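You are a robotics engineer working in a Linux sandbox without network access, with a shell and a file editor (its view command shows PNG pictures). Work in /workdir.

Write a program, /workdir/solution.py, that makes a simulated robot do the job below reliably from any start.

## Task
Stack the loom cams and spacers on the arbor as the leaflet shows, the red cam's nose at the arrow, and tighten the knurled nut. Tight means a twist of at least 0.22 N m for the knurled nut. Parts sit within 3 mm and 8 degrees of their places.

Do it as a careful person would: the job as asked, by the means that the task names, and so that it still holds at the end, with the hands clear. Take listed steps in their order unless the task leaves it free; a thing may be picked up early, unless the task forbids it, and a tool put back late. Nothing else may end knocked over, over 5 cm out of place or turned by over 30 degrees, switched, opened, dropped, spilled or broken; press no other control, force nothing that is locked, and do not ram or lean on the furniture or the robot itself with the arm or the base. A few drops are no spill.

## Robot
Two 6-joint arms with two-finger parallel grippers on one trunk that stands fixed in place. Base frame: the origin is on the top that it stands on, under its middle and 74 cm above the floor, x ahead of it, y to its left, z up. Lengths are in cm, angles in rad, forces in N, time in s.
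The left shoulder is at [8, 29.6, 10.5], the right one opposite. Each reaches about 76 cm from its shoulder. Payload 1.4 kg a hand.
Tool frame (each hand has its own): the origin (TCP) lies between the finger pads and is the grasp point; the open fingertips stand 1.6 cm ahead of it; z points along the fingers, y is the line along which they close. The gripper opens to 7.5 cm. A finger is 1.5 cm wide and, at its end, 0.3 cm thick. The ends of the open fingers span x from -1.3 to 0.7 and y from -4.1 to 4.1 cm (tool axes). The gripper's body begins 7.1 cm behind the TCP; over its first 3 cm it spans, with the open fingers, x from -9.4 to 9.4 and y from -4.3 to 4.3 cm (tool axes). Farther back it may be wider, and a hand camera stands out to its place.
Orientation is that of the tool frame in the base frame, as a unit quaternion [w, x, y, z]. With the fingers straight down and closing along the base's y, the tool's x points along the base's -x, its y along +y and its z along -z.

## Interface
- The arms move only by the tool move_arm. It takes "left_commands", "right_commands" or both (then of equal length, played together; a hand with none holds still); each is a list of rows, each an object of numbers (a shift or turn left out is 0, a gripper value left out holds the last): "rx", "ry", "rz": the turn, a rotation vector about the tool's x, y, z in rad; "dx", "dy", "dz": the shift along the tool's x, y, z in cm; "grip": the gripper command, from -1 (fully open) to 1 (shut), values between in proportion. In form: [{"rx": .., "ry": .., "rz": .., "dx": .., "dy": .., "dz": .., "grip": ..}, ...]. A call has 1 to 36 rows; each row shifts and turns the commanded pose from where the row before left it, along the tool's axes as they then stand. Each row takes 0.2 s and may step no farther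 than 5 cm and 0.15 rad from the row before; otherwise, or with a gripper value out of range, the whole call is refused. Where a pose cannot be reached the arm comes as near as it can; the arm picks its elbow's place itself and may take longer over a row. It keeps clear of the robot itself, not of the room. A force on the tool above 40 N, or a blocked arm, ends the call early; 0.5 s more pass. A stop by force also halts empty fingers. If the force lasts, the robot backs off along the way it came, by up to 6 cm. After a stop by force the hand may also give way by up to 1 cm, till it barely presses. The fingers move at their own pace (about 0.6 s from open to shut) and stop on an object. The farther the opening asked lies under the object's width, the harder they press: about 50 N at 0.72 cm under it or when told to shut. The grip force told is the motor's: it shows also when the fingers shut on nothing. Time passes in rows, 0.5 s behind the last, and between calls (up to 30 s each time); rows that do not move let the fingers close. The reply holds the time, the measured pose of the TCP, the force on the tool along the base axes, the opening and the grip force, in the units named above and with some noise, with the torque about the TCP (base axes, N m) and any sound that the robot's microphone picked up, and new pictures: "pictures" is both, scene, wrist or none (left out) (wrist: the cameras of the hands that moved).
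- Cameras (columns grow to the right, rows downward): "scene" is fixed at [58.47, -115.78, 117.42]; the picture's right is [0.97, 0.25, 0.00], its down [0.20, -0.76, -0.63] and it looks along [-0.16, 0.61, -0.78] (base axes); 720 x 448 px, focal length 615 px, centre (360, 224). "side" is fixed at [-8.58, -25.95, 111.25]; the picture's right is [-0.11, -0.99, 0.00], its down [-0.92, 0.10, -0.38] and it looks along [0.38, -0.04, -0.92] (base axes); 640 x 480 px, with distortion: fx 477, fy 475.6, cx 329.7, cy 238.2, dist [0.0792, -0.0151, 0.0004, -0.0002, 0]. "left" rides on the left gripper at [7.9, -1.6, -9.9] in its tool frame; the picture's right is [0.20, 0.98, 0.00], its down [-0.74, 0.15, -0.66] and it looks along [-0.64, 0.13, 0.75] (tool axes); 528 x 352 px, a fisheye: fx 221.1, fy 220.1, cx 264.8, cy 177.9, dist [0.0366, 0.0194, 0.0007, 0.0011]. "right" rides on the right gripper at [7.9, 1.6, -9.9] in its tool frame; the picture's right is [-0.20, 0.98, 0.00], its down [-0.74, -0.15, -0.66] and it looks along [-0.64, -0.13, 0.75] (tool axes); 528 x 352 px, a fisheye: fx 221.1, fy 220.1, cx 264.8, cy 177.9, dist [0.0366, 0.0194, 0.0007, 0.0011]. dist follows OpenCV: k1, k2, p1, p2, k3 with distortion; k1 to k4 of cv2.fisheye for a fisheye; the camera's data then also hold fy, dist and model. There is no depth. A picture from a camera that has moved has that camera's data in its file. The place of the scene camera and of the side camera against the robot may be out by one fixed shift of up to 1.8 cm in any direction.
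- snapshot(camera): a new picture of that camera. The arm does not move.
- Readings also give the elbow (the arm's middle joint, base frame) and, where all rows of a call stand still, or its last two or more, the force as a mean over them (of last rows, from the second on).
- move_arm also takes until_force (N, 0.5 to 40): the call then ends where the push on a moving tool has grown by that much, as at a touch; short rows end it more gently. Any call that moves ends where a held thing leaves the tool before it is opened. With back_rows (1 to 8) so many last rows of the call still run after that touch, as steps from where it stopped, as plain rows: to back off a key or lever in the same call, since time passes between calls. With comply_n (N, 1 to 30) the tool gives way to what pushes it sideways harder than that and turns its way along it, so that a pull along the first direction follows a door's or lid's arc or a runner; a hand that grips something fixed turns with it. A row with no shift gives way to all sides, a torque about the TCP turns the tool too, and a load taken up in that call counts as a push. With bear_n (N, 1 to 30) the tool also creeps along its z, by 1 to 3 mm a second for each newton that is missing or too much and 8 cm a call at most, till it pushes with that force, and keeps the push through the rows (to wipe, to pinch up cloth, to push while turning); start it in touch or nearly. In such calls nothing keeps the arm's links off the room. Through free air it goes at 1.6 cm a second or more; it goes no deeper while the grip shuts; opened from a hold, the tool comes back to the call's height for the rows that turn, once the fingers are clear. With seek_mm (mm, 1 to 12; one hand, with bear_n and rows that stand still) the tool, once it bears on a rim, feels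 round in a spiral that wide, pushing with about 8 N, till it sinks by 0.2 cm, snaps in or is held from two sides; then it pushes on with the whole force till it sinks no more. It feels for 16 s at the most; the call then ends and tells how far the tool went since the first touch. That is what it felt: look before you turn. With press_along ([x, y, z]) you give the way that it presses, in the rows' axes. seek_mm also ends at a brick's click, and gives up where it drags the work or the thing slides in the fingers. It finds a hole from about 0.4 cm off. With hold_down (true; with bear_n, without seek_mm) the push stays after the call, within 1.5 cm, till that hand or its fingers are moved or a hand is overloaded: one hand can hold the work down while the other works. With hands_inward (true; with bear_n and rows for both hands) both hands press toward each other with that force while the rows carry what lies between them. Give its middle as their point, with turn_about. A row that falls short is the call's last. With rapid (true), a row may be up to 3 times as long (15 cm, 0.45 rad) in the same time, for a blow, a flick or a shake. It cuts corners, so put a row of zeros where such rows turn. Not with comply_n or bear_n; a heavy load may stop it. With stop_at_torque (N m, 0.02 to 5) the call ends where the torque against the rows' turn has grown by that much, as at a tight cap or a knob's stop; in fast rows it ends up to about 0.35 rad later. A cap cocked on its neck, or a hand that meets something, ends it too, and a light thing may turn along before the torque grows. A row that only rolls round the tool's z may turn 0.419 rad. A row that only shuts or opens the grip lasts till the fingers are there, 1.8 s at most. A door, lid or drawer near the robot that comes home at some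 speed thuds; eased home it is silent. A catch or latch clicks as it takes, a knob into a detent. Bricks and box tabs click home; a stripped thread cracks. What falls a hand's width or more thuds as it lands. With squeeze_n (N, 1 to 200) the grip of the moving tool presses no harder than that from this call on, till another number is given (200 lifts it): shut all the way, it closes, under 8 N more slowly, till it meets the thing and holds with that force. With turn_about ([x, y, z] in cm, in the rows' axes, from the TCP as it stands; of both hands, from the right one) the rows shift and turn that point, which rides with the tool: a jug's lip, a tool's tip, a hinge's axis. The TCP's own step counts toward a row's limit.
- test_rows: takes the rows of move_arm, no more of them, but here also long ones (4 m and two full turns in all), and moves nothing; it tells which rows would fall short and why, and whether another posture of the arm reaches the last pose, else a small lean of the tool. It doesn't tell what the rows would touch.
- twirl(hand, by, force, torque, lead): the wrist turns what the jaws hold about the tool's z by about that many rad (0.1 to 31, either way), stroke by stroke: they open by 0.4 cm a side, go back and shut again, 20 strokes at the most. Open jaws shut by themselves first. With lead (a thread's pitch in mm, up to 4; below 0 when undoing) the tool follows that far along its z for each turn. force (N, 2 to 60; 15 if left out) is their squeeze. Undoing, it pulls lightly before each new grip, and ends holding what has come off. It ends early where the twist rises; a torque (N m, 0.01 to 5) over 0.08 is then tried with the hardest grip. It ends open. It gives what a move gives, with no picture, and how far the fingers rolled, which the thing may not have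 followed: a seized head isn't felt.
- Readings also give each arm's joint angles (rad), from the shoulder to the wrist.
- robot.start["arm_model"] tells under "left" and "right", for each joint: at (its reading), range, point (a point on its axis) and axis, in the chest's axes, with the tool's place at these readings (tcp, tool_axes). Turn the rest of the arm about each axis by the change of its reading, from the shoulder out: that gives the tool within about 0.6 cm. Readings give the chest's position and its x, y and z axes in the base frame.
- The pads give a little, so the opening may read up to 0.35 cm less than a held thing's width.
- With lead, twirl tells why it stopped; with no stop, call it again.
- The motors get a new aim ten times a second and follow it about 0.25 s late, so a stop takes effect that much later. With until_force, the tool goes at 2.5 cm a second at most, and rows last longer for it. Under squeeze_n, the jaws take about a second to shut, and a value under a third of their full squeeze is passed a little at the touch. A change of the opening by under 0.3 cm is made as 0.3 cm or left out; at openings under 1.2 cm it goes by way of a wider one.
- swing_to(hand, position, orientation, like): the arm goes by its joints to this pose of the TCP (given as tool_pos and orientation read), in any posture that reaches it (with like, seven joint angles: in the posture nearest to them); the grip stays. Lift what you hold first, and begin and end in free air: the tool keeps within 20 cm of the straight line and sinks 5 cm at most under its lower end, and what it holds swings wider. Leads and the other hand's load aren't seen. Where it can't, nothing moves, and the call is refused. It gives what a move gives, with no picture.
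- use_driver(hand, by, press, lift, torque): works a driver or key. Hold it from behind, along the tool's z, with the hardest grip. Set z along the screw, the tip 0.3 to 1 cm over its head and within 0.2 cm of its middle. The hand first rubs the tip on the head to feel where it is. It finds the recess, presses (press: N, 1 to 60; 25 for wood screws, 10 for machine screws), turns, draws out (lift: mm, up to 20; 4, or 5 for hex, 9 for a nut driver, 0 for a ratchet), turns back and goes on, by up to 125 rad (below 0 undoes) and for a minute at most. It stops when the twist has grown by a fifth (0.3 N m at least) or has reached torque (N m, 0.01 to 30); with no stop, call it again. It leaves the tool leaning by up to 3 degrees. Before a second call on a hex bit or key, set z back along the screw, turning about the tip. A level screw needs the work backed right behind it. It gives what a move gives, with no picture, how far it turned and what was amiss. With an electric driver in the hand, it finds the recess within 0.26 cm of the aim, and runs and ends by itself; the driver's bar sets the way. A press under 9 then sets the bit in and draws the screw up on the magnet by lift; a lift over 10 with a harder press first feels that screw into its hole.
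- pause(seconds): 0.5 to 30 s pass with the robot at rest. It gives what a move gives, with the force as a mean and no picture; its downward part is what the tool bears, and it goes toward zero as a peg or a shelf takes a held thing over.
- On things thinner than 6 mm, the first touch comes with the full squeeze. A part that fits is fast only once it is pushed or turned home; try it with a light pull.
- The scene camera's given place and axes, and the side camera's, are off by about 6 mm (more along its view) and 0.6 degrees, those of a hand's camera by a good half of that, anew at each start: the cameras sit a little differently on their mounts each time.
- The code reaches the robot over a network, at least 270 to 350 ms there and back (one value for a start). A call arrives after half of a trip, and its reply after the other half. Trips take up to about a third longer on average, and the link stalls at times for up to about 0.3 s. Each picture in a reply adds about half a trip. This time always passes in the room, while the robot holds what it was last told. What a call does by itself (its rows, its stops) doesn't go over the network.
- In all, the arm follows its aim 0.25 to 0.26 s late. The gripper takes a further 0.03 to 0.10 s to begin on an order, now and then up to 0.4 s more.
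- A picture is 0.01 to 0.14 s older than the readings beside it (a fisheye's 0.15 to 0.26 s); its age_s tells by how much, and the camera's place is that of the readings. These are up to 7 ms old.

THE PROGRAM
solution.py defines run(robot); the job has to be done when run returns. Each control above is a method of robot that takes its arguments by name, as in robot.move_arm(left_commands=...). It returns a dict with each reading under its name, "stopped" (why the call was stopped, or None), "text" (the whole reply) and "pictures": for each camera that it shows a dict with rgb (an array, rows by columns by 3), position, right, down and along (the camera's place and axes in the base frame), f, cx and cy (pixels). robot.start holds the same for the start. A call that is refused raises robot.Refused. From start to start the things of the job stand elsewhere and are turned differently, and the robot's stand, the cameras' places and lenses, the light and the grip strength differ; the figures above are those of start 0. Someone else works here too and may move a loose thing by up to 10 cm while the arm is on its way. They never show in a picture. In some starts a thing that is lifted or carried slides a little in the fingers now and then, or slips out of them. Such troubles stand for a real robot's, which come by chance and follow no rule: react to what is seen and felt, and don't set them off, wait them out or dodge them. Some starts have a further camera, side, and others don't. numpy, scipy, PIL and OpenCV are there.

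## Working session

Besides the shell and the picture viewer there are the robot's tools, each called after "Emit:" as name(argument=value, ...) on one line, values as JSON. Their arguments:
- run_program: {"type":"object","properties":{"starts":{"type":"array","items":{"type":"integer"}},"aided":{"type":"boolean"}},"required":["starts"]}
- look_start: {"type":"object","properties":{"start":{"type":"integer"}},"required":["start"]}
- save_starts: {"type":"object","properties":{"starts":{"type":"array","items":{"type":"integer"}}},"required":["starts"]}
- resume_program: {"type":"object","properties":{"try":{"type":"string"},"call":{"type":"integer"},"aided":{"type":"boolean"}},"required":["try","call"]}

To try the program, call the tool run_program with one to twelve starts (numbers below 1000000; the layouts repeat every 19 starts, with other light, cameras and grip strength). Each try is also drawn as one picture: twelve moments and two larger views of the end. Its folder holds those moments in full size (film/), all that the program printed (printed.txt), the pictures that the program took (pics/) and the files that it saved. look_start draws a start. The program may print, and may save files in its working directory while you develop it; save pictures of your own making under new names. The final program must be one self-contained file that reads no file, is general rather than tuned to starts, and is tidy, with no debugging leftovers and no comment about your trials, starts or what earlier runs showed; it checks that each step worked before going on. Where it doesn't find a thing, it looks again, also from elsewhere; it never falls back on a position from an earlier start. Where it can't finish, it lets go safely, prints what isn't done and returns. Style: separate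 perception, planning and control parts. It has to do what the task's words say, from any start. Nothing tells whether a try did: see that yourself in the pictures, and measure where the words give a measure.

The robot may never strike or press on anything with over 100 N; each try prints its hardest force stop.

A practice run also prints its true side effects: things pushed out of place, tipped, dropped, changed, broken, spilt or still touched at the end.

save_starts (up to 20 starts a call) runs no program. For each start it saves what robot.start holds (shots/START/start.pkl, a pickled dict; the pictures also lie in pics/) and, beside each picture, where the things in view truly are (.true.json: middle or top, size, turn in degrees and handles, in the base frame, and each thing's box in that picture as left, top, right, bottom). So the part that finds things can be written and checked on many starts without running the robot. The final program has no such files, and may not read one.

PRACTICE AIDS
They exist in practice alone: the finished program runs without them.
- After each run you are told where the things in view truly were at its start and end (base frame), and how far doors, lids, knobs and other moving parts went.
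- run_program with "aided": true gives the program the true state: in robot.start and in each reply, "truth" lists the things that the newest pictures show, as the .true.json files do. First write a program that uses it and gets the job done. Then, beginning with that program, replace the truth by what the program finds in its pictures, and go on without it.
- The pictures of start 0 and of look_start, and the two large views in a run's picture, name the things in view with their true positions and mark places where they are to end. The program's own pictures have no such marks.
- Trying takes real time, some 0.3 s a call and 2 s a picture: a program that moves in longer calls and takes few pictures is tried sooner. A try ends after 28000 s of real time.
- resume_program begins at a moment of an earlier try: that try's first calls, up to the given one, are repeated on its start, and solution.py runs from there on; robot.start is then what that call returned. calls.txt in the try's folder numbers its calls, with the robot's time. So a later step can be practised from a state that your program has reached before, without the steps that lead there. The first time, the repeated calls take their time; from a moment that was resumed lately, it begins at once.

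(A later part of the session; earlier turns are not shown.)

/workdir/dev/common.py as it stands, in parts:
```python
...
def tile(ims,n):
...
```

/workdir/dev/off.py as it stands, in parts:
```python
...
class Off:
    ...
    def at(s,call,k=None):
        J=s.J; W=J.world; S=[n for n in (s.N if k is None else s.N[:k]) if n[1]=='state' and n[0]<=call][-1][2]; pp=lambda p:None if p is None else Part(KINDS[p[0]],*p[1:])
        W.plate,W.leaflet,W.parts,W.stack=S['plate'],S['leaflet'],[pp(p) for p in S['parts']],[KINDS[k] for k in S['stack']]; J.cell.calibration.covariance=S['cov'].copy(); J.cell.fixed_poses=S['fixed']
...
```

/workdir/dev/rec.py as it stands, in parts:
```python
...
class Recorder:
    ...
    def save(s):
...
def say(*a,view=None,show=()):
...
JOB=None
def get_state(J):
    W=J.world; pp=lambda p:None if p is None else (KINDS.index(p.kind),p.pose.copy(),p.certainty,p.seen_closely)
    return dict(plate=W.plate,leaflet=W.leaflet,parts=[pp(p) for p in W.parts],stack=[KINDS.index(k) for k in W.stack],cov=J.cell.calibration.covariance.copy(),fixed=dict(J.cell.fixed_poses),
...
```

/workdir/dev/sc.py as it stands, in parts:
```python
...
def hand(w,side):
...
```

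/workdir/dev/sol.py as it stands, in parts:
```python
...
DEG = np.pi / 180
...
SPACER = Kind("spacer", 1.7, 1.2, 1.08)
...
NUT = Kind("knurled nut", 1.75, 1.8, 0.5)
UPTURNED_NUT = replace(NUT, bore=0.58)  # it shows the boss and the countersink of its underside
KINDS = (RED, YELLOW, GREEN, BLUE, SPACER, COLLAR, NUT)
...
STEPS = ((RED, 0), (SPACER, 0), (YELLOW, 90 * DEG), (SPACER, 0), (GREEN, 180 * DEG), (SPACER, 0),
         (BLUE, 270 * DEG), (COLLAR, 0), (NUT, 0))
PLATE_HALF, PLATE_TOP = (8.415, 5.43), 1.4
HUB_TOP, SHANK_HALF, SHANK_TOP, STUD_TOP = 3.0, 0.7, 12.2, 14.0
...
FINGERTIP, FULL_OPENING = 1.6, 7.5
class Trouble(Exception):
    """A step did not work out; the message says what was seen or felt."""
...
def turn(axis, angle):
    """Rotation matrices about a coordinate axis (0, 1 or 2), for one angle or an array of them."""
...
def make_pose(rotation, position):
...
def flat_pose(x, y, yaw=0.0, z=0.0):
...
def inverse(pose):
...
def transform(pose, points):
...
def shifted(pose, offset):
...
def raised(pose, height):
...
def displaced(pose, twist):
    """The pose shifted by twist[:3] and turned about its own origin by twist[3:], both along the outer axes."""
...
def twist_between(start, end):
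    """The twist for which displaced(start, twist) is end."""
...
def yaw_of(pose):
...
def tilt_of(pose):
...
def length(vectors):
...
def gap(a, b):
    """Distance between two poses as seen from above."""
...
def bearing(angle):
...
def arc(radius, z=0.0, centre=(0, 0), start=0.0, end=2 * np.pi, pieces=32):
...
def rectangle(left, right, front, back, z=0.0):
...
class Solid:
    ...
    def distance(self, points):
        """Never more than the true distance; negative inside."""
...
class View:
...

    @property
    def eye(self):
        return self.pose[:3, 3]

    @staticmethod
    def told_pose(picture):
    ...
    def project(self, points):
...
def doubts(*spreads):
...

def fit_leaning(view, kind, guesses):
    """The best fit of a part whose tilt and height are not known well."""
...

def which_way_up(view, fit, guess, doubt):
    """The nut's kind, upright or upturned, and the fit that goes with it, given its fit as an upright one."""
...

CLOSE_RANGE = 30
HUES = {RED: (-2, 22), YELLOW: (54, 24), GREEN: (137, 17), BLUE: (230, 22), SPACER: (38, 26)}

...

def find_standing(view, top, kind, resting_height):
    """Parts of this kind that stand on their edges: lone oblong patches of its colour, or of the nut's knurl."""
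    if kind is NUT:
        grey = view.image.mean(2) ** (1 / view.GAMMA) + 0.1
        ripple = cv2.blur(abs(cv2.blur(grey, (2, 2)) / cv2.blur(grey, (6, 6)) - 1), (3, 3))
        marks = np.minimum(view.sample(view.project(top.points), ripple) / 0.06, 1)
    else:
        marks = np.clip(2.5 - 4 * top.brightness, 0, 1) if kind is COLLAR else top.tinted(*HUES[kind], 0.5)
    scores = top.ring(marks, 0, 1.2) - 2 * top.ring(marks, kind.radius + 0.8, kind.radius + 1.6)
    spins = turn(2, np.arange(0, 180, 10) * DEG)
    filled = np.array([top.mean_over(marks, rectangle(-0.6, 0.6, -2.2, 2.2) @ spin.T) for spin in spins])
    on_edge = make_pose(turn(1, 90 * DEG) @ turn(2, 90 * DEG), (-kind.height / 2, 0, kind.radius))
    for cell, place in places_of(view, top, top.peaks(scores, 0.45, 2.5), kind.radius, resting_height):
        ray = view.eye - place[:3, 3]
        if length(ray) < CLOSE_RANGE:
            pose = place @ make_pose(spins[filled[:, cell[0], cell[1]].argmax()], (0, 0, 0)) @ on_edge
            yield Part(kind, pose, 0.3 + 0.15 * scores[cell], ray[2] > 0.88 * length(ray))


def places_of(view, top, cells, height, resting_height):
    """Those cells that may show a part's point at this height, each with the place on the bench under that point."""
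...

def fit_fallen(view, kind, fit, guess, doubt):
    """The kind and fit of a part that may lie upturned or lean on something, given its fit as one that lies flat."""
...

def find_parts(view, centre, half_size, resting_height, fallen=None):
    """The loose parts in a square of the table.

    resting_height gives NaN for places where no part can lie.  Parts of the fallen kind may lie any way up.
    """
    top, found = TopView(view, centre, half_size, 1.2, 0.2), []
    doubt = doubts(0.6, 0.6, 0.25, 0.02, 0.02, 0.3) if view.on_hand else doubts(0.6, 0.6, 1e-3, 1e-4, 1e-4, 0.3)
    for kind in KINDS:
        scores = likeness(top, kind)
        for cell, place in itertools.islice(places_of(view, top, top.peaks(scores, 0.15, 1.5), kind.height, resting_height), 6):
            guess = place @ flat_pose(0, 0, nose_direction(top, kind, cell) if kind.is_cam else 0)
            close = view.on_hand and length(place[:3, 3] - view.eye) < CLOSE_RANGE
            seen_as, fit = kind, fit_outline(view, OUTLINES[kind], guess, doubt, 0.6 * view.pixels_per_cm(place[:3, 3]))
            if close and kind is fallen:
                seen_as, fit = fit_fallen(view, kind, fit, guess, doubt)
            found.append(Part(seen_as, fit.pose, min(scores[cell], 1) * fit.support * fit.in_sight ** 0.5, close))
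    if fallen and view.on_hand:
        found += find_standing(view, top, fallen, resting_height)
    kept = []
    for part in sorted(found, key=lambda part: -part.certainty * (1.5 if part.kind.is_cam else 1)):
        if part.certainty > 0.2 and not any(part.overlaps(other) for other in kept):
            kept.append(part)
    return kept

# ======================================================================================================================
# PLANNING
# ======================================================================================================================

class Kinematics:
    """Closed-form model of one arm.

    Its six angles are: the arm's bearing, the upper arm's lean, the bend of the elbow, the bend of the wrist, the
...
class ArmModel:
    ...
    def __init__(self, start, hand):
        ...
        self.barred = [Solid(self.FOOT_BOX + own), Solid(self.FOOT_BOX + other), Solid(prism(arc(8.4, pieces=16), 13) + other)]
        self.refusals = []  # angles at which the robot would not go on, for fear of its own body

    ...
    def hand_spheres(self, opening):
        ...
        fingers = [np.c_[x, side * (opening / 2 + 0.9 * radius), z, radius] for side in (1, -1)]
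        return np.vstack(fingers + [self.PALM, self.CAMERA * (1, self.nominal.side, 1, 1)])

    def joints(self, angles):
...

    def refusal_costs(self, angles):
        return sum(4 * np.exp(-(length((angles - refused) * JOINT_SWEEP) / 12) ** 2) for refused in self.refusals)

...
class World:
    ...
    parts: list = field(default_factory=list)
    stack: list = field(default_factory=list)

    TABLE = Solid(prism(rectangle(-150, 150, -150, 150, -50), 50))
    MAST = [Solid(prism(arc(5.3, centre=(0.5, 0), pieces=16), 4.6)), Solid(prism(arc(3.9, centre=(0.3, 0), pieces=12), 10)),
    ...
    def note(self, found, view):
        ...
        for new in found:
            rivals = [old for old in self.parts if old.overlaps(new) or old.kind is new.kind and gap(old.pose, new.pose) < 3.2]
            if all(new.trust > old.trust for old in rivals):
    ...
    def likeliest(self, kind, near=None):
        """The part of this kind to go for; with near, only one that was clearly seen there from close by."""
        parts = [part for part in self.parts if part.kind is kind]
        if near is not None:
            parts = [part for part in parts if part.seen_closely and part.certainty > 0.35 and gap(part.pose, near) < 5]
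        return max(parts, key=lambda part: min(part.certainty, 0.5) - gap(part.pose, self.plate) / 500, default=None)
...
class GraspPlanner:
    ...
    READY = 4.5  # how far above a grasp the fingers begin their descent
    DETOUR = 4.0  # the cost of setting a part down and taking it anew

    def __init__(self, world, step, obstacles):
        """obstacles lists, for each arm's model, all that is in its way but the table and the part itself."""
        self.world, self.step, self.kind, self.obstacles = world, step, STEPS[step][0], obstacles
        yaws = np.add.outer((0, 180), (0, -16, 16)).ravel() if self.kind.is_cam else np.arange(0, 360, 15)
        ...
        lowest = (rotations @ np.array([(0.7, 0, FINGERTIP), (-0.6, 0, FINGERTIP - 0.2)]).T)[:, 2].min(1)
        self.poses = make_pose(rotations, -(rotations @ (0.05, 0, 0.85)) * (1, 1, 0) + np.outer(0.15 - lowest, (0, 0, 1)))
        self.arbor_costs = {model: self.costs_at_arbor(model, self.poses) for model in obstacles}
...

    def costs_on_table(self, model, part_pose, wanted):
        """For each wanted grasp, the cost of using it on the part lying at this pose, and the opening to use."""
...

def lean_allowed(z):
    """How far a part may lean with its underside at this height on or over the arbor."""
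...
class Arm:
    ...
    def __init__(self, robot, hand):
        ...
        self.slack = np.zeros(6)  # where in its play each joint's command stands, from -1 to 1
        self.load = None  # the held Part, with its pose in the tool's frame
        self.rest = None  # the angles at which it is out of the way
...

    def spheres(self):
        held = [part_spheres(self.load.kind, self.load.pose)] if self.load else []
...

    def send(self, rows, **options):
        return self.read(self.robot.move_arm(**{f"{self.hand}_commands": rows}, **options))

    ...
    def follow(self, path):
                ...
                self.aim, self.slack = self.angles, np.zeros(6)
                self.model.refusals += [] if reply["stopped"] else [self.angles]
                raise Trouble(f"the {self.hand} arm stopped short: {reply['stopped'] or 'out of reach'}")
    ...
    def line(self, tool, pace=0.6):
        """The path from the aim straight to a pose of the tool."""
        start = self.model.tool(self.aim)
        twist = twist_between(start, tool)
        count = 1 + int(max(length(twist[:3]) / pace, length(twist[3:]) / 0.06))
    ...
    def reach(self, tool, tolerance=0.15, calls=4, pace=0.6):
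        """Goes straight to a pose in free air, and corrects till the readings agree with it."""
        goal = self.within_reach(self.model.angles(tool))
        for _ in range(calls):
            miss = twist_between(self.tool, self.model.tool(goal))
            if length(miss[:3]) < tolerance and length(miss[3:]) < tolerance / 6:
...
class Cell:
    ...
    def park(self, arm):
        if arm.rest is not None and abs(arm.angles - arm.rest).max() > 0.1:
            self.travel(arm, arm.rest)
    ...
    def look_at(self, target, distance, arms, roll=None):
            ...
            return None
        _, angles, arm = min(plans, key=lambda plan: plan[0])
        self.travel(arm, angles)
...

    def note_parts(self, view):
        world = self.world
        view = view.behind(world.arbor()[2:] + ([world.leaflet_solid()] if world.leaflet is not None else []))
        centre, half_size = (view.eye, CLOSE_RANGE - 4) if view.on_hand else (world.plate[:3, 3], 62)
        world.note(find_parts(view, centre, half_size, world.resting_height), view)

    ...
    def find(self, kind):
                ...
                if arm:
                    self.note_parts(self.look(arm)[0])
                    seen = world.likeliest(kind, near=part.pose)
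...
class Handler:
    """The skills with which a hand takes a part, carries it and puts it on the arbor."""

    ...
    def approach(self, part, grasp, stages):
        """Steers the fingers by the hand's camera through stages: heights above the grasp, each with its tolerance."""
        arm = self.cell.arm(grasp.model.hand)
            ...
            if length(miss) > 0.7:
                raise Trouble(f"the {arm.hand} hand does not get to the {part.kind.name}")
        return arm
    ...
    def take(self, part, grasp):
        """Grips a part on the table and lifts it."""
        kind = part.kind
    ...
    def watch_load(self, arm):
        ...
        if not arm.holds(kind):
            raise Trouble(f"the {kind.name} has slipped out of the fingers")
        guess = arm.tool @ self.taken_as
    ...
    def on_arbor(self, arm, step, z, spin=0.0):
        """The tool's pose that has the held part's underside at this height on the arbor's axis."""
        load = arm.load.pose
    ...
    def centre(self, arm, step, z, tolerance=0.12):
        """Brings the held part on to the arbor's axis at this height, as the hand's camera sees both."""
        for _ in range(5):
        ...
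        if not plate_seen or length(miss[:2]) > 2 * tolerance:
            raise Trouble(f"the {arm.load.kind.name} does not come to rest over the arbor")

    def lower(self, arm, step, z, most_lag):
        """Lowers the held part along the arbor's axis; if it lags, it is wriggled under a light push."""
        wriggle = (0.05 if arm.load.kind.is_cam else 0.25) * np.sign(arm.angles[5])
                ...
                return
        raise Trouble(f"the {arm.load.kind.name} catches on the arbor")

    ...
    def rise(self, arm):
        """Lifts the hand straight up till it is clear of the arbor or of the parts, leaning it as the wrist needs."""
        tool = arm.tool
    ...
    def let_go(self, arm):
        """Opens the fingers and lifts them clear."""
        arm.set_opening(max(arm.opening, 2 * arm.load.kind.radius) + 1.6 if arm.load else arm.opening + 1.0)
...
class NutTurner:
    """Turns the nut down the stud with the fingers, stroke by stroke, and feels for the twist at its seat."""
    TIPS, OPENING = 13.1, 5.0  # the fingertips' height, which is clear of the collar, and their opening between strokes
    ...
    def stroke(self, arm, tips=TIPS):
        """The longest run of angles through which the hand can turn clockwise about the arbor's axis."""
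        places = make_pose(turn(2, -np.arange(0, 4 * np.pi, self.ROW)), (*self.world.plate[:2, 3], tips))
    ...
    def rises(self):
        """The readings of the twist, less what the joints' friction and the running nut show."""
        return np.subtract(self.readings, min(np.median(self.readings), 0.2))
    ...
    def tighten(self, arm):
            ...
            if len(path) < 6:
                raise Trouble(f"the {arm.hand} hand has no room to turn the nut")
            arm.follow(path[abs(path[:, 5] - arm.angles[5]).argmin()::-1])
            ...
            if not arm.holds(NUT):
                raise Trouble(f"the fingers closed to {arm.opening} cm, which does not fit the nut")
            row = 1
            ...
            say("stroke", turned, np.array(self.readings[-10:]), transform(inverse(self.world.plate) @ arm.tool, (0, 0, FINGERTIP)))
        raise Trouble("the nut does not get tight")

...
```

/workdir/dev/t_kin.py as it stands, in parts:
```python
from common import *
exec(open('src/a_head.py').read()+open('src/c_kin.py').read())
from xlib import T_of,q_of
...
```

```bash
cd /workdir/dev; cp -r src src_025pre; python - <<'E'
import re
def sub(f,old,new,n=1):
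    s=open(f).read(); assert s.count(old)>=1,(f,old); open(f,'w').write(s.replace(old,new) if n==0 else s.replace(old,new,n))
def cut(f,a,b,new):
    s=open(f).read(); i=s.index(a); j=s.index(b,i) if b else len(s); open(f,'w').write(s[:i]+new+s[j:])
B='src/b_see.py'
cut(B,'def fit_leaning','def which_way_up','''def best_fit(view, kind, guesses, doubt):
    """The best of a part's fits from several guesses."""
    return max((fit_part(view, kind, guess, doubt, 0.6 * view.pixels_per_cm(guess[:3, 3])) for guess in guesses),
               key=lambda fit: fit.support)


def doubt_of(kind, shift, height, tilt, yaw):
    """The covariance of a part's pose; a ring's yaw is left alone."""
    return doubts(shift, shift, height, tilt, tilt, yaw if kind.is_cam else 1e-3)


def fit_askew(view, kind, fit, guesses):
    """The given fit of a part or, if it is poor, a clearly better one about these guesses with any tilt."""
    if fit.support >= 0.75:
        return fit
    other = best_fit(view, kind, guesses, doubt_of(kind, 0.6, 0.4, 0.15, 0.3))
    return other if other.support > max(fit.support + 0.15, 0.75) else fit


def leaning_all_round(pose):
    return displaced(pose, np.c_[np.tile((0, 0, 0.7), (6, 1)), 25 * DEG * bearing(np.arange(0, 360, 60) * DEG)])


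''')
cut(B,'def which_way_up','CLOSE_RANGE =','''def is_upturned(view, fit):
    """Whether the nut lies upside down, given its fit as an upright one."""
    return best_fit(view, UPTURNED_NUT, [fit.pose], doubt_of(NUT, 0.3, 0.3, 0.02, 0)).support > max(fit.support, 0.7)


''')
cut(B,'def find_standing','def places_of','''def find_standing(view, top, kind, resting_height):
    """Spacers or nuts that stand on their edges: lone oblong patches of brass or of knurl."""
    if kind is NUT:
        grey = view.image.mean(2) ** (1 / view.GAMMA) + 0.1
        ripple = cv2.blur(abs(cv2.blur(grey, (2, 2)) / cv2.blur(grey, (6, 6)) - 1), (3, 3))
        marks = np.minimum(view.sample(view.project(top.points), ripple) / 0.06, 1) * np.clip(2 - top.saturation / 0.2, 0, 1)
    else:
        marks = top.tinted(*HUES[kind], 0.5)
    scores = top.ring(marks, 0, 1.2) - 2 * top.ring(marks, kind.radius + 0.8, kind.radius + 1.6)
    spins = turn(2, np.arange(0, 180, 10) * DEG)
    filled = np.array([top.mean_over(marks, rectangle(-0.6, 0.6, -2.2, 2.2) @ spin.T) for spin in spins])
    on_edge = make_pose(turn(1, 90 * DEG) @ turn(2, 90 * DEG), (-kind.height / 2, 0, kind.radius))
    for cell, place in places_of(view, top, top.peaks(scores, 0.5, 2.5), kind.radius, resting_height):
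        ray = view.eye - place[:3, 3]
        if length(ray) < CLOSE_RANGE:
            pose = place @ make_pose(spins[filled[:, cell[0], cell[1]].argmax()], (0, 0, 0)) @ on_edge
            yield Part(kind, pose, SURE + (scores[cell] - 0.66) / 2, ray[2] > 0.88 * length(ray))


''')
sub(B,'CLOSE_RANGE = 30\n','CLOSE_RANGE = 30  # within it a hand\'s camera tells a part from what merely looks like one\nSURE = 0.3  # the certainty from which a part is taken to be real\n')
cut(B,'def fit_fallen',None,'''def find_parts(view, centre, half_size, resting_height, fallen=None):
    """The loose parts in a square of the table.

    resting_height gives NaN for places where no part can lie.  Parts of the fallen kind may lie any way up.
    """
    top, found = TopView(view, centre, half_size, 1.2, 0.2), []
    for kind in KINDS:
        scores = likeness(top, kind)
        doubt = doubt_of(kind, 0.6, 0.45, 0.02, 0.3) if view.on_hand else doubt_of(kind, 0.6, 1e-3, 1e-4, 0.3)
        for cell, place in itertools.islice(places_of(view, top, top.peaks(scores, 0.15, 1.5), kind.height, resting_height), 6):
            guess = place @ flat_pose(0, 0, nose_direction(top, kind, cell) if kind.is_cam else 0)
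            close = view.on_hand and length(place[:3, 3] - view.eye) < CLOSE_RANGE
            seen_as = kind
            if close:
                fit = best_fit(view, kind, [guess], doubt)
                if kind is fallen is NUT and is_upturned(view, fit):
                    seen_as, fit = UPTURNED_NUT, best_fit(view, UPTURNED_NUT, [guess], doubt)
                if kind is fallen:
                    fit = fit_askew(view, seen_as, fit, leaning_all_round(guess))
            else:
                fit = fit_outline(view, OUTLINES[kind], guess, doubt, 0.6 * view.pixels_per_cm(place[:3, 3]))
            found.append(Part(seen_as, fit.pose, min(scores[cell], 1) * fit.support * fit.in_sight ** 0.5, close))
    found.sort(key=lambda part: -part.certainty * (1.5 if part.kind.is_cam else 1))
    if fallen in (SPACER, NUT) and view.on_hand:
        found += find_standing(view, top, fallen, resting_height)
    kept = []
    for part in found:
        if part.certainty > 0.2 and not any(part.overlaps(other) for other in kept):
            kept.append(part)
    return kept
''')
C='src/c_kin.py'
sub(C,"        self.refusals = []  # angles at which the robot would not go on, for fear of its own body","        self.setbacks = []  # angles at which the work went wrong, to be shunned")
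sub(C,"""    def refusal_costs(self, angles):
        return sum(4 * np.exp(-(length((angles - refused) * JOINT_SWEEP) / 12) ** 2) for refused in self.refusals)""",
"""    def setback_costs(self, angles):
        return sum(4 * np.exp(-(length((angles - setback) * JOINT_SWEEP) / 12) ** 2) for setback in self.setbacks)""")
sub(C,"    stack: list = field(default_factory=list)\n","    stack: list = field(default_factory=list)\n    fallen: set = field(default_factory=set)  # the kinds of which a part may no longer lie flat and upright\n")
sub(C,"old.kind is new.kind and gap","old.kind.name == new.kind.name and gap")
sub(C,"parts = [part for part in self.parts if part.kind is kind]","parts = [part for part in self.parts if part.kind.name == kind.name]")
sub(C,"part.certainty > 0.35","part.certainty > SURE",0)
D='src/d_plan.py'
sub(D,"refusal_costs","setback_costs",0)
sub(D,'''    def __init__(self, world, step, obstacles):''','''    def __init__(self, world, step, obstacles, rng):''')
sub(D,'''        self.world, self.step, self.kind, self.obstacles = world, step, STEPS[step][0], obstacles''','''        self.world, self.step, self.kind, self.obstacles, self.rng = world, step, STEPS[step][0], obstacles, rng''')
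cut(D,'    def costs_on_table','def lean_allowed','''    def costs_on_table(self, model, tools, wanted=True):
        """For each wanted pose of the tool, the cost of taking or leaving the part with it, and the opening to use."""
        width = 2 * self.kind.radius
        low, high = model.angles(tools), model.angles(raised(tools, self.READY))
        costs = (np.arcsin(tools[:, 2, 0]) / (22 * DEG)) ** 2 + self.posture_costs(model, low) + self.posture_costs(model, high) / 2
        wanted = wanted & np.isfinite(costs)
        rooms = [np.minimum(self.room(model, low, width + spare, wanted), self.room(model, high, width + spare, wanted) - 0.4)
                 for spare in (2.0, 1.0)]
        wide, narrow = (np.where(room > 0.15, 3 * np.clip(1 - room / 1.8, 0, 1) ** 2, np.inf) for room in rooms)
        return costs + np.minimum(wide, narrow + 0.8), width + np.where(wide < narrow + 0.8, 2.0, 1.0)

    def direct(self, part_pose):
        """The cost of the best grasp that takes the part from this pose to the arbor, and that grasp."""
        options = []
        for model, at_arbor in self.arbor_costs.items():
            costs, openings = self.costs_on_table(model, part_pose @ self.poses, np.isfinite(at_arbor))
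            i = (costs + at_arbor).argmin()
            options.append((costs[i] + at_arbor[i], Grasp(model, self.poses[i], openings[i])))
        return cheapest(options)

    def free_spots(self, count=120):
        """Poses in which the part would lie free on the bench, not far from the arbor."""
        spots = self.world.plate @ make_pose(turn(2, self.rng.uniform(-np.pi, np.pi, 8 * count)),
                                             self.rng.uniform((-32, -26, 0), (32, 20, 0), (8 * count, 3)))
        outlines = transform(spots, rim(self.kind, 0.5))
        room = np.min([solid.distance(outlines).min(1) for solids in self.obstacles.values() for solid in solids], 0)
        return spots[room > 2.5][:count]

    def choose(self, part):
        """A grasp (None if there is none), and the pose in which to set the part down on the way, if it has to be."""
        if part.askew:
            return None, None
        cost, grasp, spot = self.plan_upending(part.pose) if part.kind is UPTURNED_NUT else self.plan_taking(part.pose)
        self.cost = cost
        return grasp if np.isfinite(cost) else None, spot

    def plan_taking(self, part_pose):
        least, grasp = self.direct(part_pose)
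        by_way_of = None
        if least > self.DETOUR + 1:
            taking = {model: self.costs_on_table(model, part_pose @ self.poses) for model in self.obstacles}
            for spot in self.free_spots():
                onward = self.DETOUR + self.direct(spot)[0] + gap(spot, part_pose) / 60
                for model, (costs, openings) in taking.items():
                    if onward + costs.min() < least:
                        costs = onward + costs + self.costs_on_table(model, spot @ self.poses, np.isfinite(costs))[0] / 2
                        i = costs.argmin()
                        if costs[i] < least:
                            least, grasp, by_way_of = costs[i], Grasp(model, self.poses[i], openings[i]), spot
        return least, grasp, by_way_of

    def plan_upending(self, part_pose):
        """A cost, a steeply pitched grasp, and the pose in which that grasp can stand the part on its edge."""
        options = []
        for model in self.obstacles:
            costs, openings = self.costs_on_table(model, part_pose @ self.poses, self.pitches == self.PITCHES.min())
            i = costs.argmin()
            on_edge = make_pose(turn(1, 82 * DEG), (0, 0, self.kind.radius)) @ flat_pose(0, 0, -self.yaws[i])
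            cost, spot = self.plan_set_down(model, self.poses[i], part_pose, on_edge)
            options.append((costs[i] + cost, Grasp(model, self.poses[i], openings[i]), spot))
        return cheapest(options)

    def plan_set_down(self, model, hold, near, attitude=np.eye(4)):
        """A cost and a free place for the part in this attitude, when the tool holds it at this pose in its frame."""
        spots = self.free_spots(240) @ attitude
        costs = self.costs_on_table(model, spots @ hold)[0] + gap(spots, near) / 30
        return costs.min(), spots[costs.argmin()]

    def topplings(self, part):
        """Pushes that tip over a part that stands on its edge, the nut so that it lands upright if that is known."""
        high_up = transform(part.pose, (0, 0, self.kind.height / 2)) + (0, 0, 0.6 * self.kind.radius)
        for sign in (1,) if part.kind is UPTURNED_NUT else (1, -1):
            forward = sign * part.pose[:3, 2] * (1, 1, 0)
            yield 0.0, high_up - 2.9 * forward, [5.5 * forward]

    def drags(self, part):
        """Pushes with the fingertips in its bore that slide a part clear of what it leans on or lies close to."""
        solids = sum(self.obstacles.values(), [])
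        mouth = transform(part.pose, (0, 0, self.kind.height))
        lift = self.kind.radius * np.sin(tilt_of(part.pose))
        flat = flat_pose(*mouth[:2], yaw_of(part.pose), mouth[2] - lift - self.kind.height)
        for shift in np.vstack([distance * bearing(np.arange(0, 360, 20) * DEG) for distance in (4, 7)]):
            outlines = transform(flat, rim(self.kind, 0.5)) + np.linspace(0, shift, 8)[:, None]
            rooms = np.min([solid.distance(outlines).min(1) for solid in solids], 0)
            if rooms.min() > min(rooms[0], 0.5) - 0.05:
                taking = min(self.costs_on_table(model, shifted(flat, shift) @ self.poses)[0].min() for model in self.obstacles)
                yield taking + length(shift) / 3 - min(rooms[-1], 3), mouth + (0, 0, 0.6), [(0, 0, -1.2), shift - (0, 0, 1.2 + lift)]

    def plan_shove(self, part):
        """For a part that cannot be gripped as it lies: where the shut fingers begin, and the offsets they go through."""
        options = []
        for cost, tips, way in self.topplings(part) if part.stands else self.drags(part):
            tools = flat_pose(*tips[:2], yaw_of(part.pose), tips[2] - self.TIP_ROOM) @ self.poses
            for model in self.obstacles:
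                costs = cost + (self.pitches / (15 * DEG)) ** 2
                for offset in ((0, 0, self.READY), (0, 0, 0), way[-1] + (0, 0, 0.6)):
                    angles = model.angles(shifted(tools, offset))
                    costs = costs + self.posture_costs(model, angles)
                    costs = costs + np.where(self.room(model, angles, 0, np.isfinite(costs)) > 0.3, 0, np.inf)
                options.append((costs.min(), Grasp(model, inverse(part.pose) @ tools[costs.argmin()], 0), way))
        if not any(np.isfinite(option[0]) for option in options):
            raise Trouble(f"no hand can get at the {self.kind.name} where it lies")
        return cheapest(options)[1:]


def cheapest(options):
    return min(options, key=lambda option: option[0])


''')
sub(D,"    DETOUR = 4.0","    TIP_ROOM = 0.15  # how far the fingertips stay above a part's underside\n    DETOUR = 4.0")
sub(D,"np.outer(0.15 - lowest, (0, 0, 1))","np.outer(self.TIP_ROOM - lowest, (0, 0, 1))")
E_='src/e_ctl.py'
sub(E_,'''self.model.refusals += [] if''','''self.model.setbacks += [] if''')
sub(E_,'''        return self.read(self.robot.move_arm(**{f"{self.hand}_commands": rows}, **options))''','''        try:
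            return self.read(self.robot.move_arm(**{f"{self.hand}_commands": rows}))
        except self.robot.Refused as refusal:
            raise Trouble(f"the {self.hand} arm refused to move: {refusal}") from refusal''')
sub(E_,"def send(self, rows, **options):","def send(self, rows):")
sub(E_,'''        start = self.model.tool(self.aim)
        twist''','''        self.within_reach(self.model.angles(tool))
        start = self.model.tool(self.aim)
        twist''')
F='src/f_job.py'
sub(F,"    def note_parts(self, view):\n        world = self.world\n","    def note_parts(self, view, sought=None):\n        world = self.world\n")
sub(F,"world.note(find_parts(view, centre, half_size, world.resting_height), view)","world.note(find_parts(view, centre, half_size, world.resting_height, sought if sought in world.fallen else None), view)")
sub(F,"self.note_parts(self.look(arm)[0])","self.note_parts(self.look(arm)[0], kind)",0)
sub(F,"_, angles, arm = min(plans, key=lambda plan: plan[0])","_, angles, arm = cheapest(plans)")
E
cat > src/g_job.py <<'E'


class Handler:
    """The skills with which a hand takes a part, carries it and puts it on the arbor."""

    def __init__(self, cell):
        self.cell, self.world = cell, cell.world
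        self.taken_as = None  # the held part's pose in the tool's frame when it was gripped or last slid

    def sight(self, arm, part):
        """Measures anew a part that lies under the hand."""
        view, kind = self.cell.look(arm)[0].behind(self.world.arbor()[2:]), part.kind
        if part.stands:
            return
        z = np.nan_to_num(self.world.resting_height(part.pose[:3, 3]), nan=PLATE_TOP)
        guess = part.pose if part.askew else flat_pose(*part.pose[:2, 3], yaw_of(part.pose), z)
        doubt = doubt_of(kind, 0.5, 0.4, 0.1 if part.askew else 0.015, 0.1)
        fit = best_fit(view, kind, [guess], doubt)
        if fit.support < 0.65:
            around = np.vstack([(0, 0, 0), (0, 0, 0.8), arc(0.9, pieces=6)[1:], arc(1.8, pieces=12)[1:]])
            fit = best_fit(view, kind, [shifted(guess, offset) for offset in around], doubt)
        say("sight", part.kind.name, fit.support, fit.in_sight, twist_between(part.pose, fit.pose), fit.pose[2, 3], view=view, show=[(OUTLINES[part.kind], fit.pose)])
        if kind is NUT and is_upturned(view, fit):
            raise Trouble("the nut lies upside down")
        if fit.support < 0.5:
            self.cell.note_parts(view, kind)
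            raise Trouble(f"the {kind.name} is not where it was seen")
        level = make_pose(turn(2, yaw_of(fit.pose)), fit.pose[:3, 3])
        part.pose = make_pose(part.pose[:3, :3], fit.pose[:3, 3]) if part.askew else level

    def approach(self, part, grasp, stages):
        """Steers the fingers by the hand's camera through stages: heights above the grasp, each with its tolerance."""
        arm = self.cell.arm(grasp.model.hand)
        arm.set_opening(grasp.opening)
        self.cell.travel(arm, arm.model.angles(raised(part.pose @ grasp.pose, GraspPlanner.READY)))
        self.sight(arm, part)
        for height, tolerance in stages:
            for _ in range(3):
                arm.reach(raised(part.pose @ grasp.pose, height), tolerance, 1 if height == 0 else 3)
                self.sight(arm, part)
                miss = twist_between(arm.tool, raised(part.pose @ grasp.pose, height))[:3]
                say("miss", height, miss)
                if length(miss) < 1.3 * tolerance:
                    break
            if length(miss) > 0.7:
                raise Trouble(f"the {arm.hand} hand does not get to the {part.kind.name}")
        return arm

    def shove(self, part, start, way):
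        """Slides a part along the table or tips it over, with the shut fingertips."""
        arm = self.approach(part, start, [(0.1, 0.12)])
        for offset in way:
            arm.push(shifted(part.pose @ start.pose, offset))
            say("shove", twist_between(arm.model.tool(arm.aim), arm.tool))
        part.pose = flat_pose(*arm.tool[:2, 3], yaw_of(part.pose))
        self.rise(arm)

    def grip(self, arm, part):
        """Shuts the fingers on a part that lies between them."""
        arm.set_opening(0)
        say("grip", arm.opening, arm.squeeze)
        if not arm.holds(part.kind):
            raise Trouble(f"the fingers closed to {arm.opening} cm, which does not fit the {part.kind.name}")
        in_tool = inverse(arm.tool) @ part.pose
        self.taken_as = shifted(in_tool, (0, -in_tool[1, 3], 0))
        arm.load = Part(part.kind, self.taken_as)

    def take(self, part, grasp):
        """Grips a part on the table and lifts it."""
        arm = self.approach(part, grasp, [(part.kind.height + 0.6, 0.3), (0, 0.2)])
        self.grip(arm, part)
        self.world.parts.remove(part)
        arm.reach(raised(arm.tool, GraspPlanner.READY), 0.6, 1)
        self.watch_load(arm)
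        return arm

    def watch_load(self, arm):
        """Checks that the part is still in the fingers and measures how it sits there; tells if the plate was seen."""
        view, plate_seen = self.cell.look(arm)
        kind = arm.load.kind
        if not arm.holds(kind):
            raise Trouble(f"the {kind.name} has slipped out of the fingers")
        guess = arm.tool @ self.taken_as
        firm = fit_part(view, kind, guess, doubt_of(kind, 0.2, 0.2, 0.02, 0.1), 7, arm.tool @ arm.load.pose)
        slides = [(0, 0, 0, 0, 0, 0), (0, 0, 0.6, 0, 0, 0), (0, 0, 0, 0, 0.25, 0), (0, 0, 0, 0, -0.25, 0)]
        fit = fit_askew(view, kind, firm, arm.tool @ displaced(arm.load.pose, slides))
        say("load", fit.support, plate_seen, twist_between(np.eye(4), inverse(guess) @ fit.pose),
            twist_between(np.eye(4), inverse(self.world.plate) @ fit.pose), "" if fit is firm else f"SLID {firm.support:.2f}", view=view, show=[(OUTLINES[kind], fit.pose), (PLATE_OUTLINE + ARBOR_OUTLINE, self.world.plate)])
        if fit.support > 0.5:
            arm.load.pose = inverse(arm.tool) @ fit.pose
        if fit is not firm:
            self.taken_as = arm.load.pose
        return plate_seen

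    def set_down(self, arm, spot):
        """Puts the held part on the table; returns it as it then lies."""
        self.cell.travel(arm, arm.model.angles(raised(spot, GraspPlanner.READY) @ inverse(arm.load.pose)))
        self.watch_load(arm)
        arm.reach(raised(spot, 1) @ inverse(arm.load.pose), 0.3, 2)
        for depth in (0.1, 0.4, 0.7, 1.0):
            if arm.push(raised(spot, -depth) @ inverse(arm.load.pose)) > 0.3:
                break
        self.world.parts.append(Part(arm.load.kind, spot, 1.0, True))
        self.let_go(arm)
        return self.world.parts[-1]

    def on_arbor(self, arm, step, z, spin=0.0):
        """The tool's pose that has the held part's underside at this height on the arbor's axis."""
        load = arm.load.pose
        yaw = yaw_of(self.world.place(step) if arm.load.kind.is_cam else arm.tool @ load)
        place = flat_pose(*self.world.plate[:2, 3], yaw + spin, z)
        return arm.model.tool(arm.within_reach(leaned(arm.model, place, inverse(load), lean_allowed(z))[0]))

    def hover(self, arm, planner, holds):
        """Brings the hand over the arbor in the best of these poses in the part's frame, and returns that one."""
        best, z = holds[planner.costs_at_arbor(arm.model, holds).argmin()], STUD_TOP + 2
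        self.cell.travel(arm, leaned(arm.model, self.world.place(planner.step, z), best, lean_allowed(z))[0])
        return best

    def carry_to_arbor(self, arm, planner):
        spins = [0] if arm.load.kind.is_cam else np.arange(0, 2 * np.pi, 10 * DEG)
        self.hover(arm, planner, make_pose(turn(2, spins), (0, 0, 0)) @ inverse(arm.load.pose))
        self.watch_load(arm)

    def centre(self, arm, step, z, tolerance=0.12):
        """Brings the held part on to the arbor's axis at this height, as the hand's camera sees both."""
        for _ in range(5):
            arm.reach(self.on_arbor(arm, step, z), 0.7 * tolerance, 2)
            plate_seen = self.watch_load(arm)
            miss = twist_between(arm.tool @ arm.load.pose, self.on_arbor(arm, step, z) @ arm.load.pose)
            say("centre", z, miss, "lean", tilt_of(arm.tool @ arm.load.pose) / DEG)
            if plate_seen and length(miss[:2]) < tolerance and abs(miss[2]) < 0.25:
                return
        if not plate_seen or length(miss[:2]) > 2 * tolerance:
            raise Trouble(f"the {arm.load.kind.name} does not come to rest over the arbor")

    def lower(self, arm, step, z, most_lag):
        """Lowers the held part along the arbor's axis; if it lags, it is wriggled under a light push."""
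        wriggle = (0.05 if arm.load.kind.is_cam else 0.25) * np.sign(arm.angles[5])
        for deeper, spin in ((0, 0), (0.2, wriggle), (0.3, -wriggle), (0.4, wriggle), (0.4, -wriggle)):
            lag = arm.push(self.on_arbor(arm, step, z - deeper, spin)) - deeper
            say("down", z, deeper, lag)
            if lag < most_lag:
                return
        if arm.load.kind is not NUT or lag > most_lag + 0.3:
            raise Trouble(f"the {arm.load.kind.name} catches on the arbor")

    def deepest(self, arm, step, tools):
        """The lowest height on the shank for the part, from which the palm stays clear of the stud.

        tools gives the tool's pose for a height of the part.
        """
        heights = np.arange(self.world.place(step)[2, 3], SHANK_TOP, 0.2)
        angles = arm.model.angles(np.array([tools(z) for z in heights]))
        room = arm.model.clearance(angles, arm.model.body_spheres(), self.world.arbor())
        return heights[room < 0.3].max(initial=heights[0] - 0.2) + 0.2

    def thread(self, arm, step):
        """Sets the held nut on the stud, or slides a cam or ring down the shank as far as the hand can go."""
        self.centre(arm, step, STUD_TOP + 0.45)
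        self.lower(arm, step, STUD_TOP - 0.8, 0.5)
        if arm.load.kind is NUT:
            return
        lowest = self.deepest(arm, step, lambda z: self.on_arbor(arm, step, z))
        entered = max(SHANK_TOP - 1.1, self.world.place(step)[2, 3] - 0.2)
        self.centre(arm, step, SHANK_TOP + 0.4)
        self.lower(arm, step, entered, 0.5)
        for z in np.arange(lowest, entered, 3.0)[::-1]:
            self.lower(arm, step, z, 0.6)
        self.watch_load(arm)

    def retake(self, arm, step, part, hold):
        """With the hand over the arbor: grips a part that hangs on it and lifts it off."""
        def tools(z):
            place = flat_pose(*middle[:2], yaw_of(part.pose), z)
            return arm.model.tool(leaned(arm.model, place, hold, lean_allowed(z))[0])

        middle = transform(part.pose, (0, 0, part.kind.height / 2))
        underside = middle[2] - part.kind.height / 2
        if underside < self.deepest(arm, step, tools):
            raise Trouble(f"the {part.kind.name} is stuck on the shank, below the fingers' reach")
        arm.set_opening(2 * part.kind.radius + 2)
        for z in (max(underside + 2, SHANK_TOP), underside):
            arm.reach(tools(z), 0.2, 3)
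        self.grip(arm, part)
        self.rise(arm)

    def rise(self, arm):
        """Lifts the hand straight up till it is clear of the arbor or of the parts, leaning it as the wrist needs."""
        tool = arm.tool
        height = FINGERTIP + (STUD_TOP + 1.2 if gap(tool, self.world.plate) < 3 else GraspPlanner.READY)
        arm.aim = arm.angles if tool[2, 3] < arm.model.tool(arm.aim)[2, 3] else arm.aim
        for z in np.arange(height, tool[2, 3], -3.0)[::-1]:
            tips = flat_pose(*tool[:2, 3], 0, z - FINGERTIP)
            goal = leaned(arm.model, tips, inverse(tips) @ raised(tool, z - tool[2, 3]), 25 * DEG)[0]
            arm.follow(arm.line(arm.model.tool(goal), 1.0))

    def let_go(self, arm):
        """Opens the fingers and lifts them clear."""
        width, arm.load = 2 * arm.load.kind.radius + 0.6 if arm.load else 0, None
        arm.set_opening(max(arm.opening, width) + 1.0)
        self.rise(arm)


class NutTurner:
    """Turns the nut down the stud with the fingers, stroke by stroke, and feels for the twist at its seat."""
    TIPS, OPENING = 13.1, 5.0  # the fingertips' height, which is clear of the collar, and their opening between strokes
    ROW = 0.125  # the turn of one row
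    TIGHT = 0.34  # the rise of the twist in N m over that of the running nut: the 0.22 asked for, and a margin
    MOST_TURN = 60

    def __init__(self, cell):
        self.cell, self.world, self.readings = cell, cell.world, []

    def stroke(self, arm):
        """The longest run of angles through which the hand can turn clockwise about the arbor's axis."""
        places = make_pose(turn(2, -np.arange(0, 4 * np.pi, self.ROW)), (*self.world.plate[:2, 3], self.TIPS))
        angles = leaned(arm.model, places, make_pose(hand_down(0, 0), (0, 0, FINGERTIP)), 4 * DEG)[0]
        free = arm.model.nominal.leeway(angles) > LEEWAY - 0.015
        free[free] = arm.model.clearance(angles[free], arm.model.hand_spheres(self.OPENING), self.cell.obstacles(arm)) > 0.3
        runs = [list(run) for is_free, run in itertools.groupby(range(len(free)), free.__getitem__) if is_free]
        return angles[max(runs, key=len, default=[])]

    def rises(self):
        """The readings of the twist, less what the joints' friction and the running nut show."""
        return np.subtract(self.readings, min(np.median(self.readings), 0.2))

    def tight(self):
        if not self.readings:
            return False
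        return self.rises()[-1] > self.TIGHT or len(self.readings) > 8 and self.rises()[-8:].min() > 0.8 * self.TIGHT

    def tighten(self, arm):
        """With the hand round the nut or just over it: turns it till it is tight, and lets go of it."""
        turned, arm.load = 0, None
        while turned < self.MOST_TURN:
            arm.set_opening(self.OPENING)
            self.cell.look(arm)
            path = self.stroke(arm)
            if len(path) < 6:
                raise Trouble(f"the {arm.hand} hand has no room to turn the nut")
            back = path[abs(path[:, 5] - arm.angles[5]).argmin()::-1]
            arm.follow([*arm.line(arm.model.tool(back[0])), *back[1:]])
            arm.reach(arm.model.tool(path[0]), 0.12, 3)
            arm.set_opening(0)
            if not arm.holds(NUT):
                raise Trouble(f"the fingers closed to {arm.opening} cm, which does not fit the nut")
            row = 1
            while row < len(path):
                count = 3 if self.readings and self.rises()[-1] < 0.1 else 1
                arm.follow(path[row:row + count])
                self.readings.append(arm.torque)
                row += count
                if self.tight():
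                    say("tight", turned + row * self.ROW, np.array(self.readings[-10:]), np.median(self.readings))
                    arm.set_opening(self.OPENING)
                    return
            turned += (len(path) - 1) * self.ROW
            say("stroke", turned, np.array(self.readings[-10:]), transform(inverse(self.world.plate) @ arm.tool, (0, 0, FINGERTIP)))
        raise Trouble("the nut does not get tight")


class Job:
    """Works through the leaflet's steps.  Each move starts from what is held and seen, so mishaps are made good."""
    MOST_MOVES = 30  # for one step

    def __init__(self, robot):
        self.cell = Cell(robot)
        self.world, self.handler, self.turner = self.cell.world, Handler(self.cell), NutTurner(self.cell)
        self.at_arbor = None  # the arm that may have left the step's part on the arbor
        self.threaded = False  # whether the part was felt to go on the arbor before it was let go
        self.failures_with_hold = 0

    @property
    def step(self):
        return len(self.world.stack)

    @property
    def kind(self):
        return STEPS[self.step][0]

    def holder(self):
        return next((arm for arm in self.cell.arms if arm.load), None)

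    def planner(self, part=None):
        cell = self.cell
        obstacles = {arm.model: self.world.obstacles(part) + cell.other(arm).model.solids(cell.other(arm).rest, FULL_OPENING)
                     for arm in cell.arms}
        return GraspPlanner(self.world, self.step, obstacles, cell.rng)

    def fetch(self):
        """Takes up the step's part, or brings it to lie so that it can be taken to the arbor."""
        part = self.cell.find(self.kind)
        planner = self.planner(part)
        grasp, spot = planner.choose(part)
        say("plan", part.kind.name, part.pose[:3, 3], tilt_of(part.pose) / DEG, part.kind is UPTURNED_NUT, *(() if grasp is None else (grasp.model.hand, np.arcsin(grasp.pose[2, 0]) / DEG, planner.cost, None if spot is None else spot[:2, 3])))
        if grasp is None:
            self.handler.shove(part, *planner.plan_shove(part))
            return
        arm, self.failures_with_hold = self.handler.take(part, grasp), 0
        if spot is not None:
            part = self.handler.set_down(arm, spot)
            if part.stands:
                self.handler.shove(part, *self.planner(part).plan_shove(part))

    def put_aside(self, arm):
        cost, spot = self.planner().plan_set_down(arm.model, inverse(arm.load.pose), arm.tool)
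        if not np.isfinite(cost):
            raise Trouble(f"there is no room to put the {arm.load.kind.name} down")
        self.handler.set_down(arm, spot)

    def mount(self, arm):
        """Puts the held part on the arbor and lets go of it, the nut once it is tight."""
        self.handler.carry_to_arbor(arm, self.planner())
        self.handler.thread(arm, self.step)
        self.at_arbor, self.threaded = arm, True
        if self.kind is NUT:
            self.turner.tighten(arm)
        self.handler.let_go(arm)

    def find_on_arbor(self, arm):
        """The step's part as the hand's camera shows it on the arbor, or None, and whether it is seated there."""
        kind, seat = self.kind, self.world.place(self.step)
        view = self.cell.look(arm)[0].behind(self.world.arbor(0.25)[2:4])
        seated = fit_part(view, kind, seat, doubt_of(kind, 0.07, 0.4, 0.02, 0.08), 5)
        on_shank = [self.world.place(self.step, z) for z in np.arange(seat[2, 3] + 0.8, STUD_TOP, 0.8)]
        caught = [self.world.place(self.step, SHANK_TOP) @ flat_pose(0, 0, yaw * DEG) for yaw in (-40, -20, 20, 40)]
        fit = fit_askew(view, kind, seated, [*on_shank, *caught, *leaning_all_round(self.world.place(self.step, SHANK_TOP - 0.4))])
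        off = twist_between(seat, fit.pose)
        say("placed", seated.support, fit.support, fit.in_sight, off, view=view, show=[(OUTLINES[kind], fit.pose)])
        if fit.in_sight < 0.4 or fit.support < (0.35 if self.threaded else 0.6) or length(off[:2]) > 1.2:
            return None, False
        return Part(kind, fit.pose), abs(off[2]) < 0.5 and length(off[3:]) < 8 * DEG

    def inspect(self, arm):
        """Checks by eye that the step is done; a part that is on the arbor but not home is taken on from there."""
        seated = self.find_on_arbor(arm)[1]
        if not seated or self.kind is NUT and not self.turner.tight():
            planner = self.planner()
            hold = self.handler.hover(arm, planner, planner.poses)
            part, seated = self.find_on_arbor(arm)
            if part is None:
                self.at_arbor, self.threaded = None, False
                return
            if self.kind is NUT and not (seated and self.turner.tight()):
                self.turner.tighten(arm)
                self.handler.rise(arm)
                return
            if not seated:
                self.handler.retake(arm, self.step, part, hold)
                self.at_arbor, self.threaded = None, False
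                return
        self.world.stack.append(self.kind)
        self.at_arbor, self.threaded = None, False

    def make_move(self):
        arm = self.holder()
        if arm and self.failures_with_hold >= 2:
            self.put_aside(arm)
        elif arm:
            self.mount(arm)
        elif self.at_arbor:
            self.inspect(self.at_arbor)
        else:
            self.fetch()

    def recover(self):
        """After a mishap: notes where a lost part may be, and lifts the hands clear."""
        for arm in self.cell.arms:
            if arm.load and arm.holds(arm.load.kind):
                self.failures_with_hold += 1
                self.handler.rise(arm)
            elif not arm.parked:
                if arm.load:
                    self.world.parts.append(Part(self.kind, flat_pose(*arm.tool[:2, 3]), SURE))
                    self.at_arbor = arm if gap(arm.tool, self.world.plate) < 6 else None
                self.handler.let_go(arm)

    def do_step(self):
        step, mishaps, upset = self.step, 0, False
        for _ in range(self.MOST_MOVES):
            try:
                if upset:
                    self.recover()
                upset = False
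                self.make_move()
            except Trouble as trouble:
                print(f"Step {step + 1}: {trouble}.")
                say("TROUBLE", trouble)
                mishaps, upset = mishaps + 1, True
                self.world.fallen.add(self.kind)
                for arm in self.cell.arms:
                    arm.model.setbacks += [arm.angles] if mishaps > 1 and not arm.parked else []
            if self.step > step:
                for arm in self.cell.arms:
                    arm.model.setbacks.clear()
                return
        raise Trouble(f"the {self.kind.name} did not go on after {mishaps} mishaps")

    def carry_out(self):
        for tries_left in (2, 1, 0):
            try:
                self.cell.prepare()
                break
            except Trouble:
                if not tries_left:
                    raise
        while self.step < len(STEPS):
            self.do_step()

    def withdraw(self):
        """Puts down what a hand still holds and draws both arms back from the work."""
        for _ in range(3):
            try:
                if self.step < len(STEPS):
                    self.recover()
                if self.holder():
                    self.put_aside(self.holder())
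                for arm in self.cell.arms:
                    self.cell.park(arm)
                return
            except Trouble as trouble:
                print(f"On drawing back: {trouble}.")


def run(robot):
    job = Job(robot)
    try:
        job.carry_out()
        print("Done: all parts are seated on the arbor and the nut is tight.")
    except Trouble as trouble:
        print(f"Stopped: {trouble}.  Not done: {', '.join(kind.name for kind, _ in STEPS[job.step:])}.")
    job.withdraw()
E
python - <<'E'
def sub(f,old,new,n=1):
    s=open(f).read(); assert s.count(old)>=1,(f,old); open(f,'w').write(s.replace(old,new) if n==0 else s.replace(old,new,n))
sub('src/c_kin.py','''        return np.vstack(fingers + [self.PALM, self.CAMERA * (1, self.nominal.side, 1, 1)])
''','''        return np.vstack(fingers + [self.body_spheres()])

    def body_spheres(self):
        return np.vstack([self.PALM, self.CAMERA * (1, self.nominal.side, 1, 1)])
''')
sub('src/e_ctl.py','''    def spheres(self):''','''    @property
    def parked(self):
        return self.rest is None or abs(self.angles - self.rest).max() < 0.1

    def spheres(self):''')
sub('src/f_job.py','''        if arm.rest is not None and abs(arm.angles - arm.rest).max() > 0.1:''','''        if not arm.parked:''')
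s=open('rec.py').read()
s=s.replace("(KINDS.index(p.kind),","((*KINDS,UPTURNED_NUT).index(p.kind),").replace("Part(KINDS[p[0]],","Part((*KINDS,UPTURNED_NUT)[p[0]],")
open('rec.py','w').write(s)
s=open('off.py').read().replace("Part(KINDS[p[0]],","Part((*KINDS,UPTURNED_NUT)[p[0]],"); open('off.py','w').write(s)
open('e3.py','w').write('''real_run=run; real_init=Job.__init__
def init(s,robot):
    global JOB
    real_init(s,robot); JOB=s
Job.__init__=init
def run(robot):
    R=Recorder(robot)
    try: real_run(R)
    except Exception: print(traceback.format_exc()[-600:])
    print('calls',len(R.log)); R.save()
''')
E
python build.py; python -m pyflakes sol.py | grep -v "'say'"; python t_ring2.py 2>&1 | tail -0; cat t_odd1.py | head -30
```

```text
from off import *
import time
ims=[]
WANT={'green':GREEN,'collar':COLLAR,'nut':NUT,'spacer':SPACER}
def draw(v,p,parts,text):
    sc=2; im=cv2.resize(np.ascontiguousarray(v.lens['rgb'][:,:,::-1]),None,fx=sc,fy=sc,interpolation=cv2.INTER_CUBIC)
    for q in parts:
        for z,col in ((0,(255,0,0)),(q.kind.height,(255,0,255))):
            for u in v.project(transform(q.pose,rim(q.kind,z))): cv2.circle(im,tuple(np.int32(u*sc+.5)),1,col,-1)
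    im=cv2.getRectSubPix(im,(200,200),tuple(map(float,v.project(p+(0,0,1.3))*sc))); cv2.putText(im,text,(3,12),0,.4,(0,0,255)); return im
if __name__=='__main__':
  for run in ('024_start10','024_start11','024_start12'):
    O=Off(run); W=O.J.world; tags=[(int(l.split()[0]),l.split('[')[0].split()[-1]) for l in O.lines if l and l.split()[2] in('lean','nut','spacer','tumble')]
    for _,n,v in O.views('odd'):
        p=np.array([float(x) for x in n[2].split('[')[1].split(']')[0].split()])
        if length(p-W.plate[:3,3])<1: continue
        kind=WANT[[t for c,t in tags if c>=n[0]][0]]; t=time.time()
        v=v.behind(W.arbor()[2:]+[W.leaflet_solid()]); F=find_parts(v,v.eye,26,W.resting_height,kind); near=[q for q in F if length(q.pose[:2,3]-p[:2])<3.5]
        print(run,n[0],kind.name,round(time.time()-t,1),[(q.kind.name[:3],round(tilt_of(q.pose)/DEG),round(q.certainty,2)) for q in near],'others',[(q.kind.name[:3],round(tilt_of(q.pose)/DEG),round(q.certainty,2)) for q in F if q not in near and q.askew])
        ims.append(draw(v,p,near,f'{run[-2:]} {n[0]}'))
  cv2.imwrite('/workdir/v/a.png',tile(ims,6))
python3.13: No module named pyflakes
```

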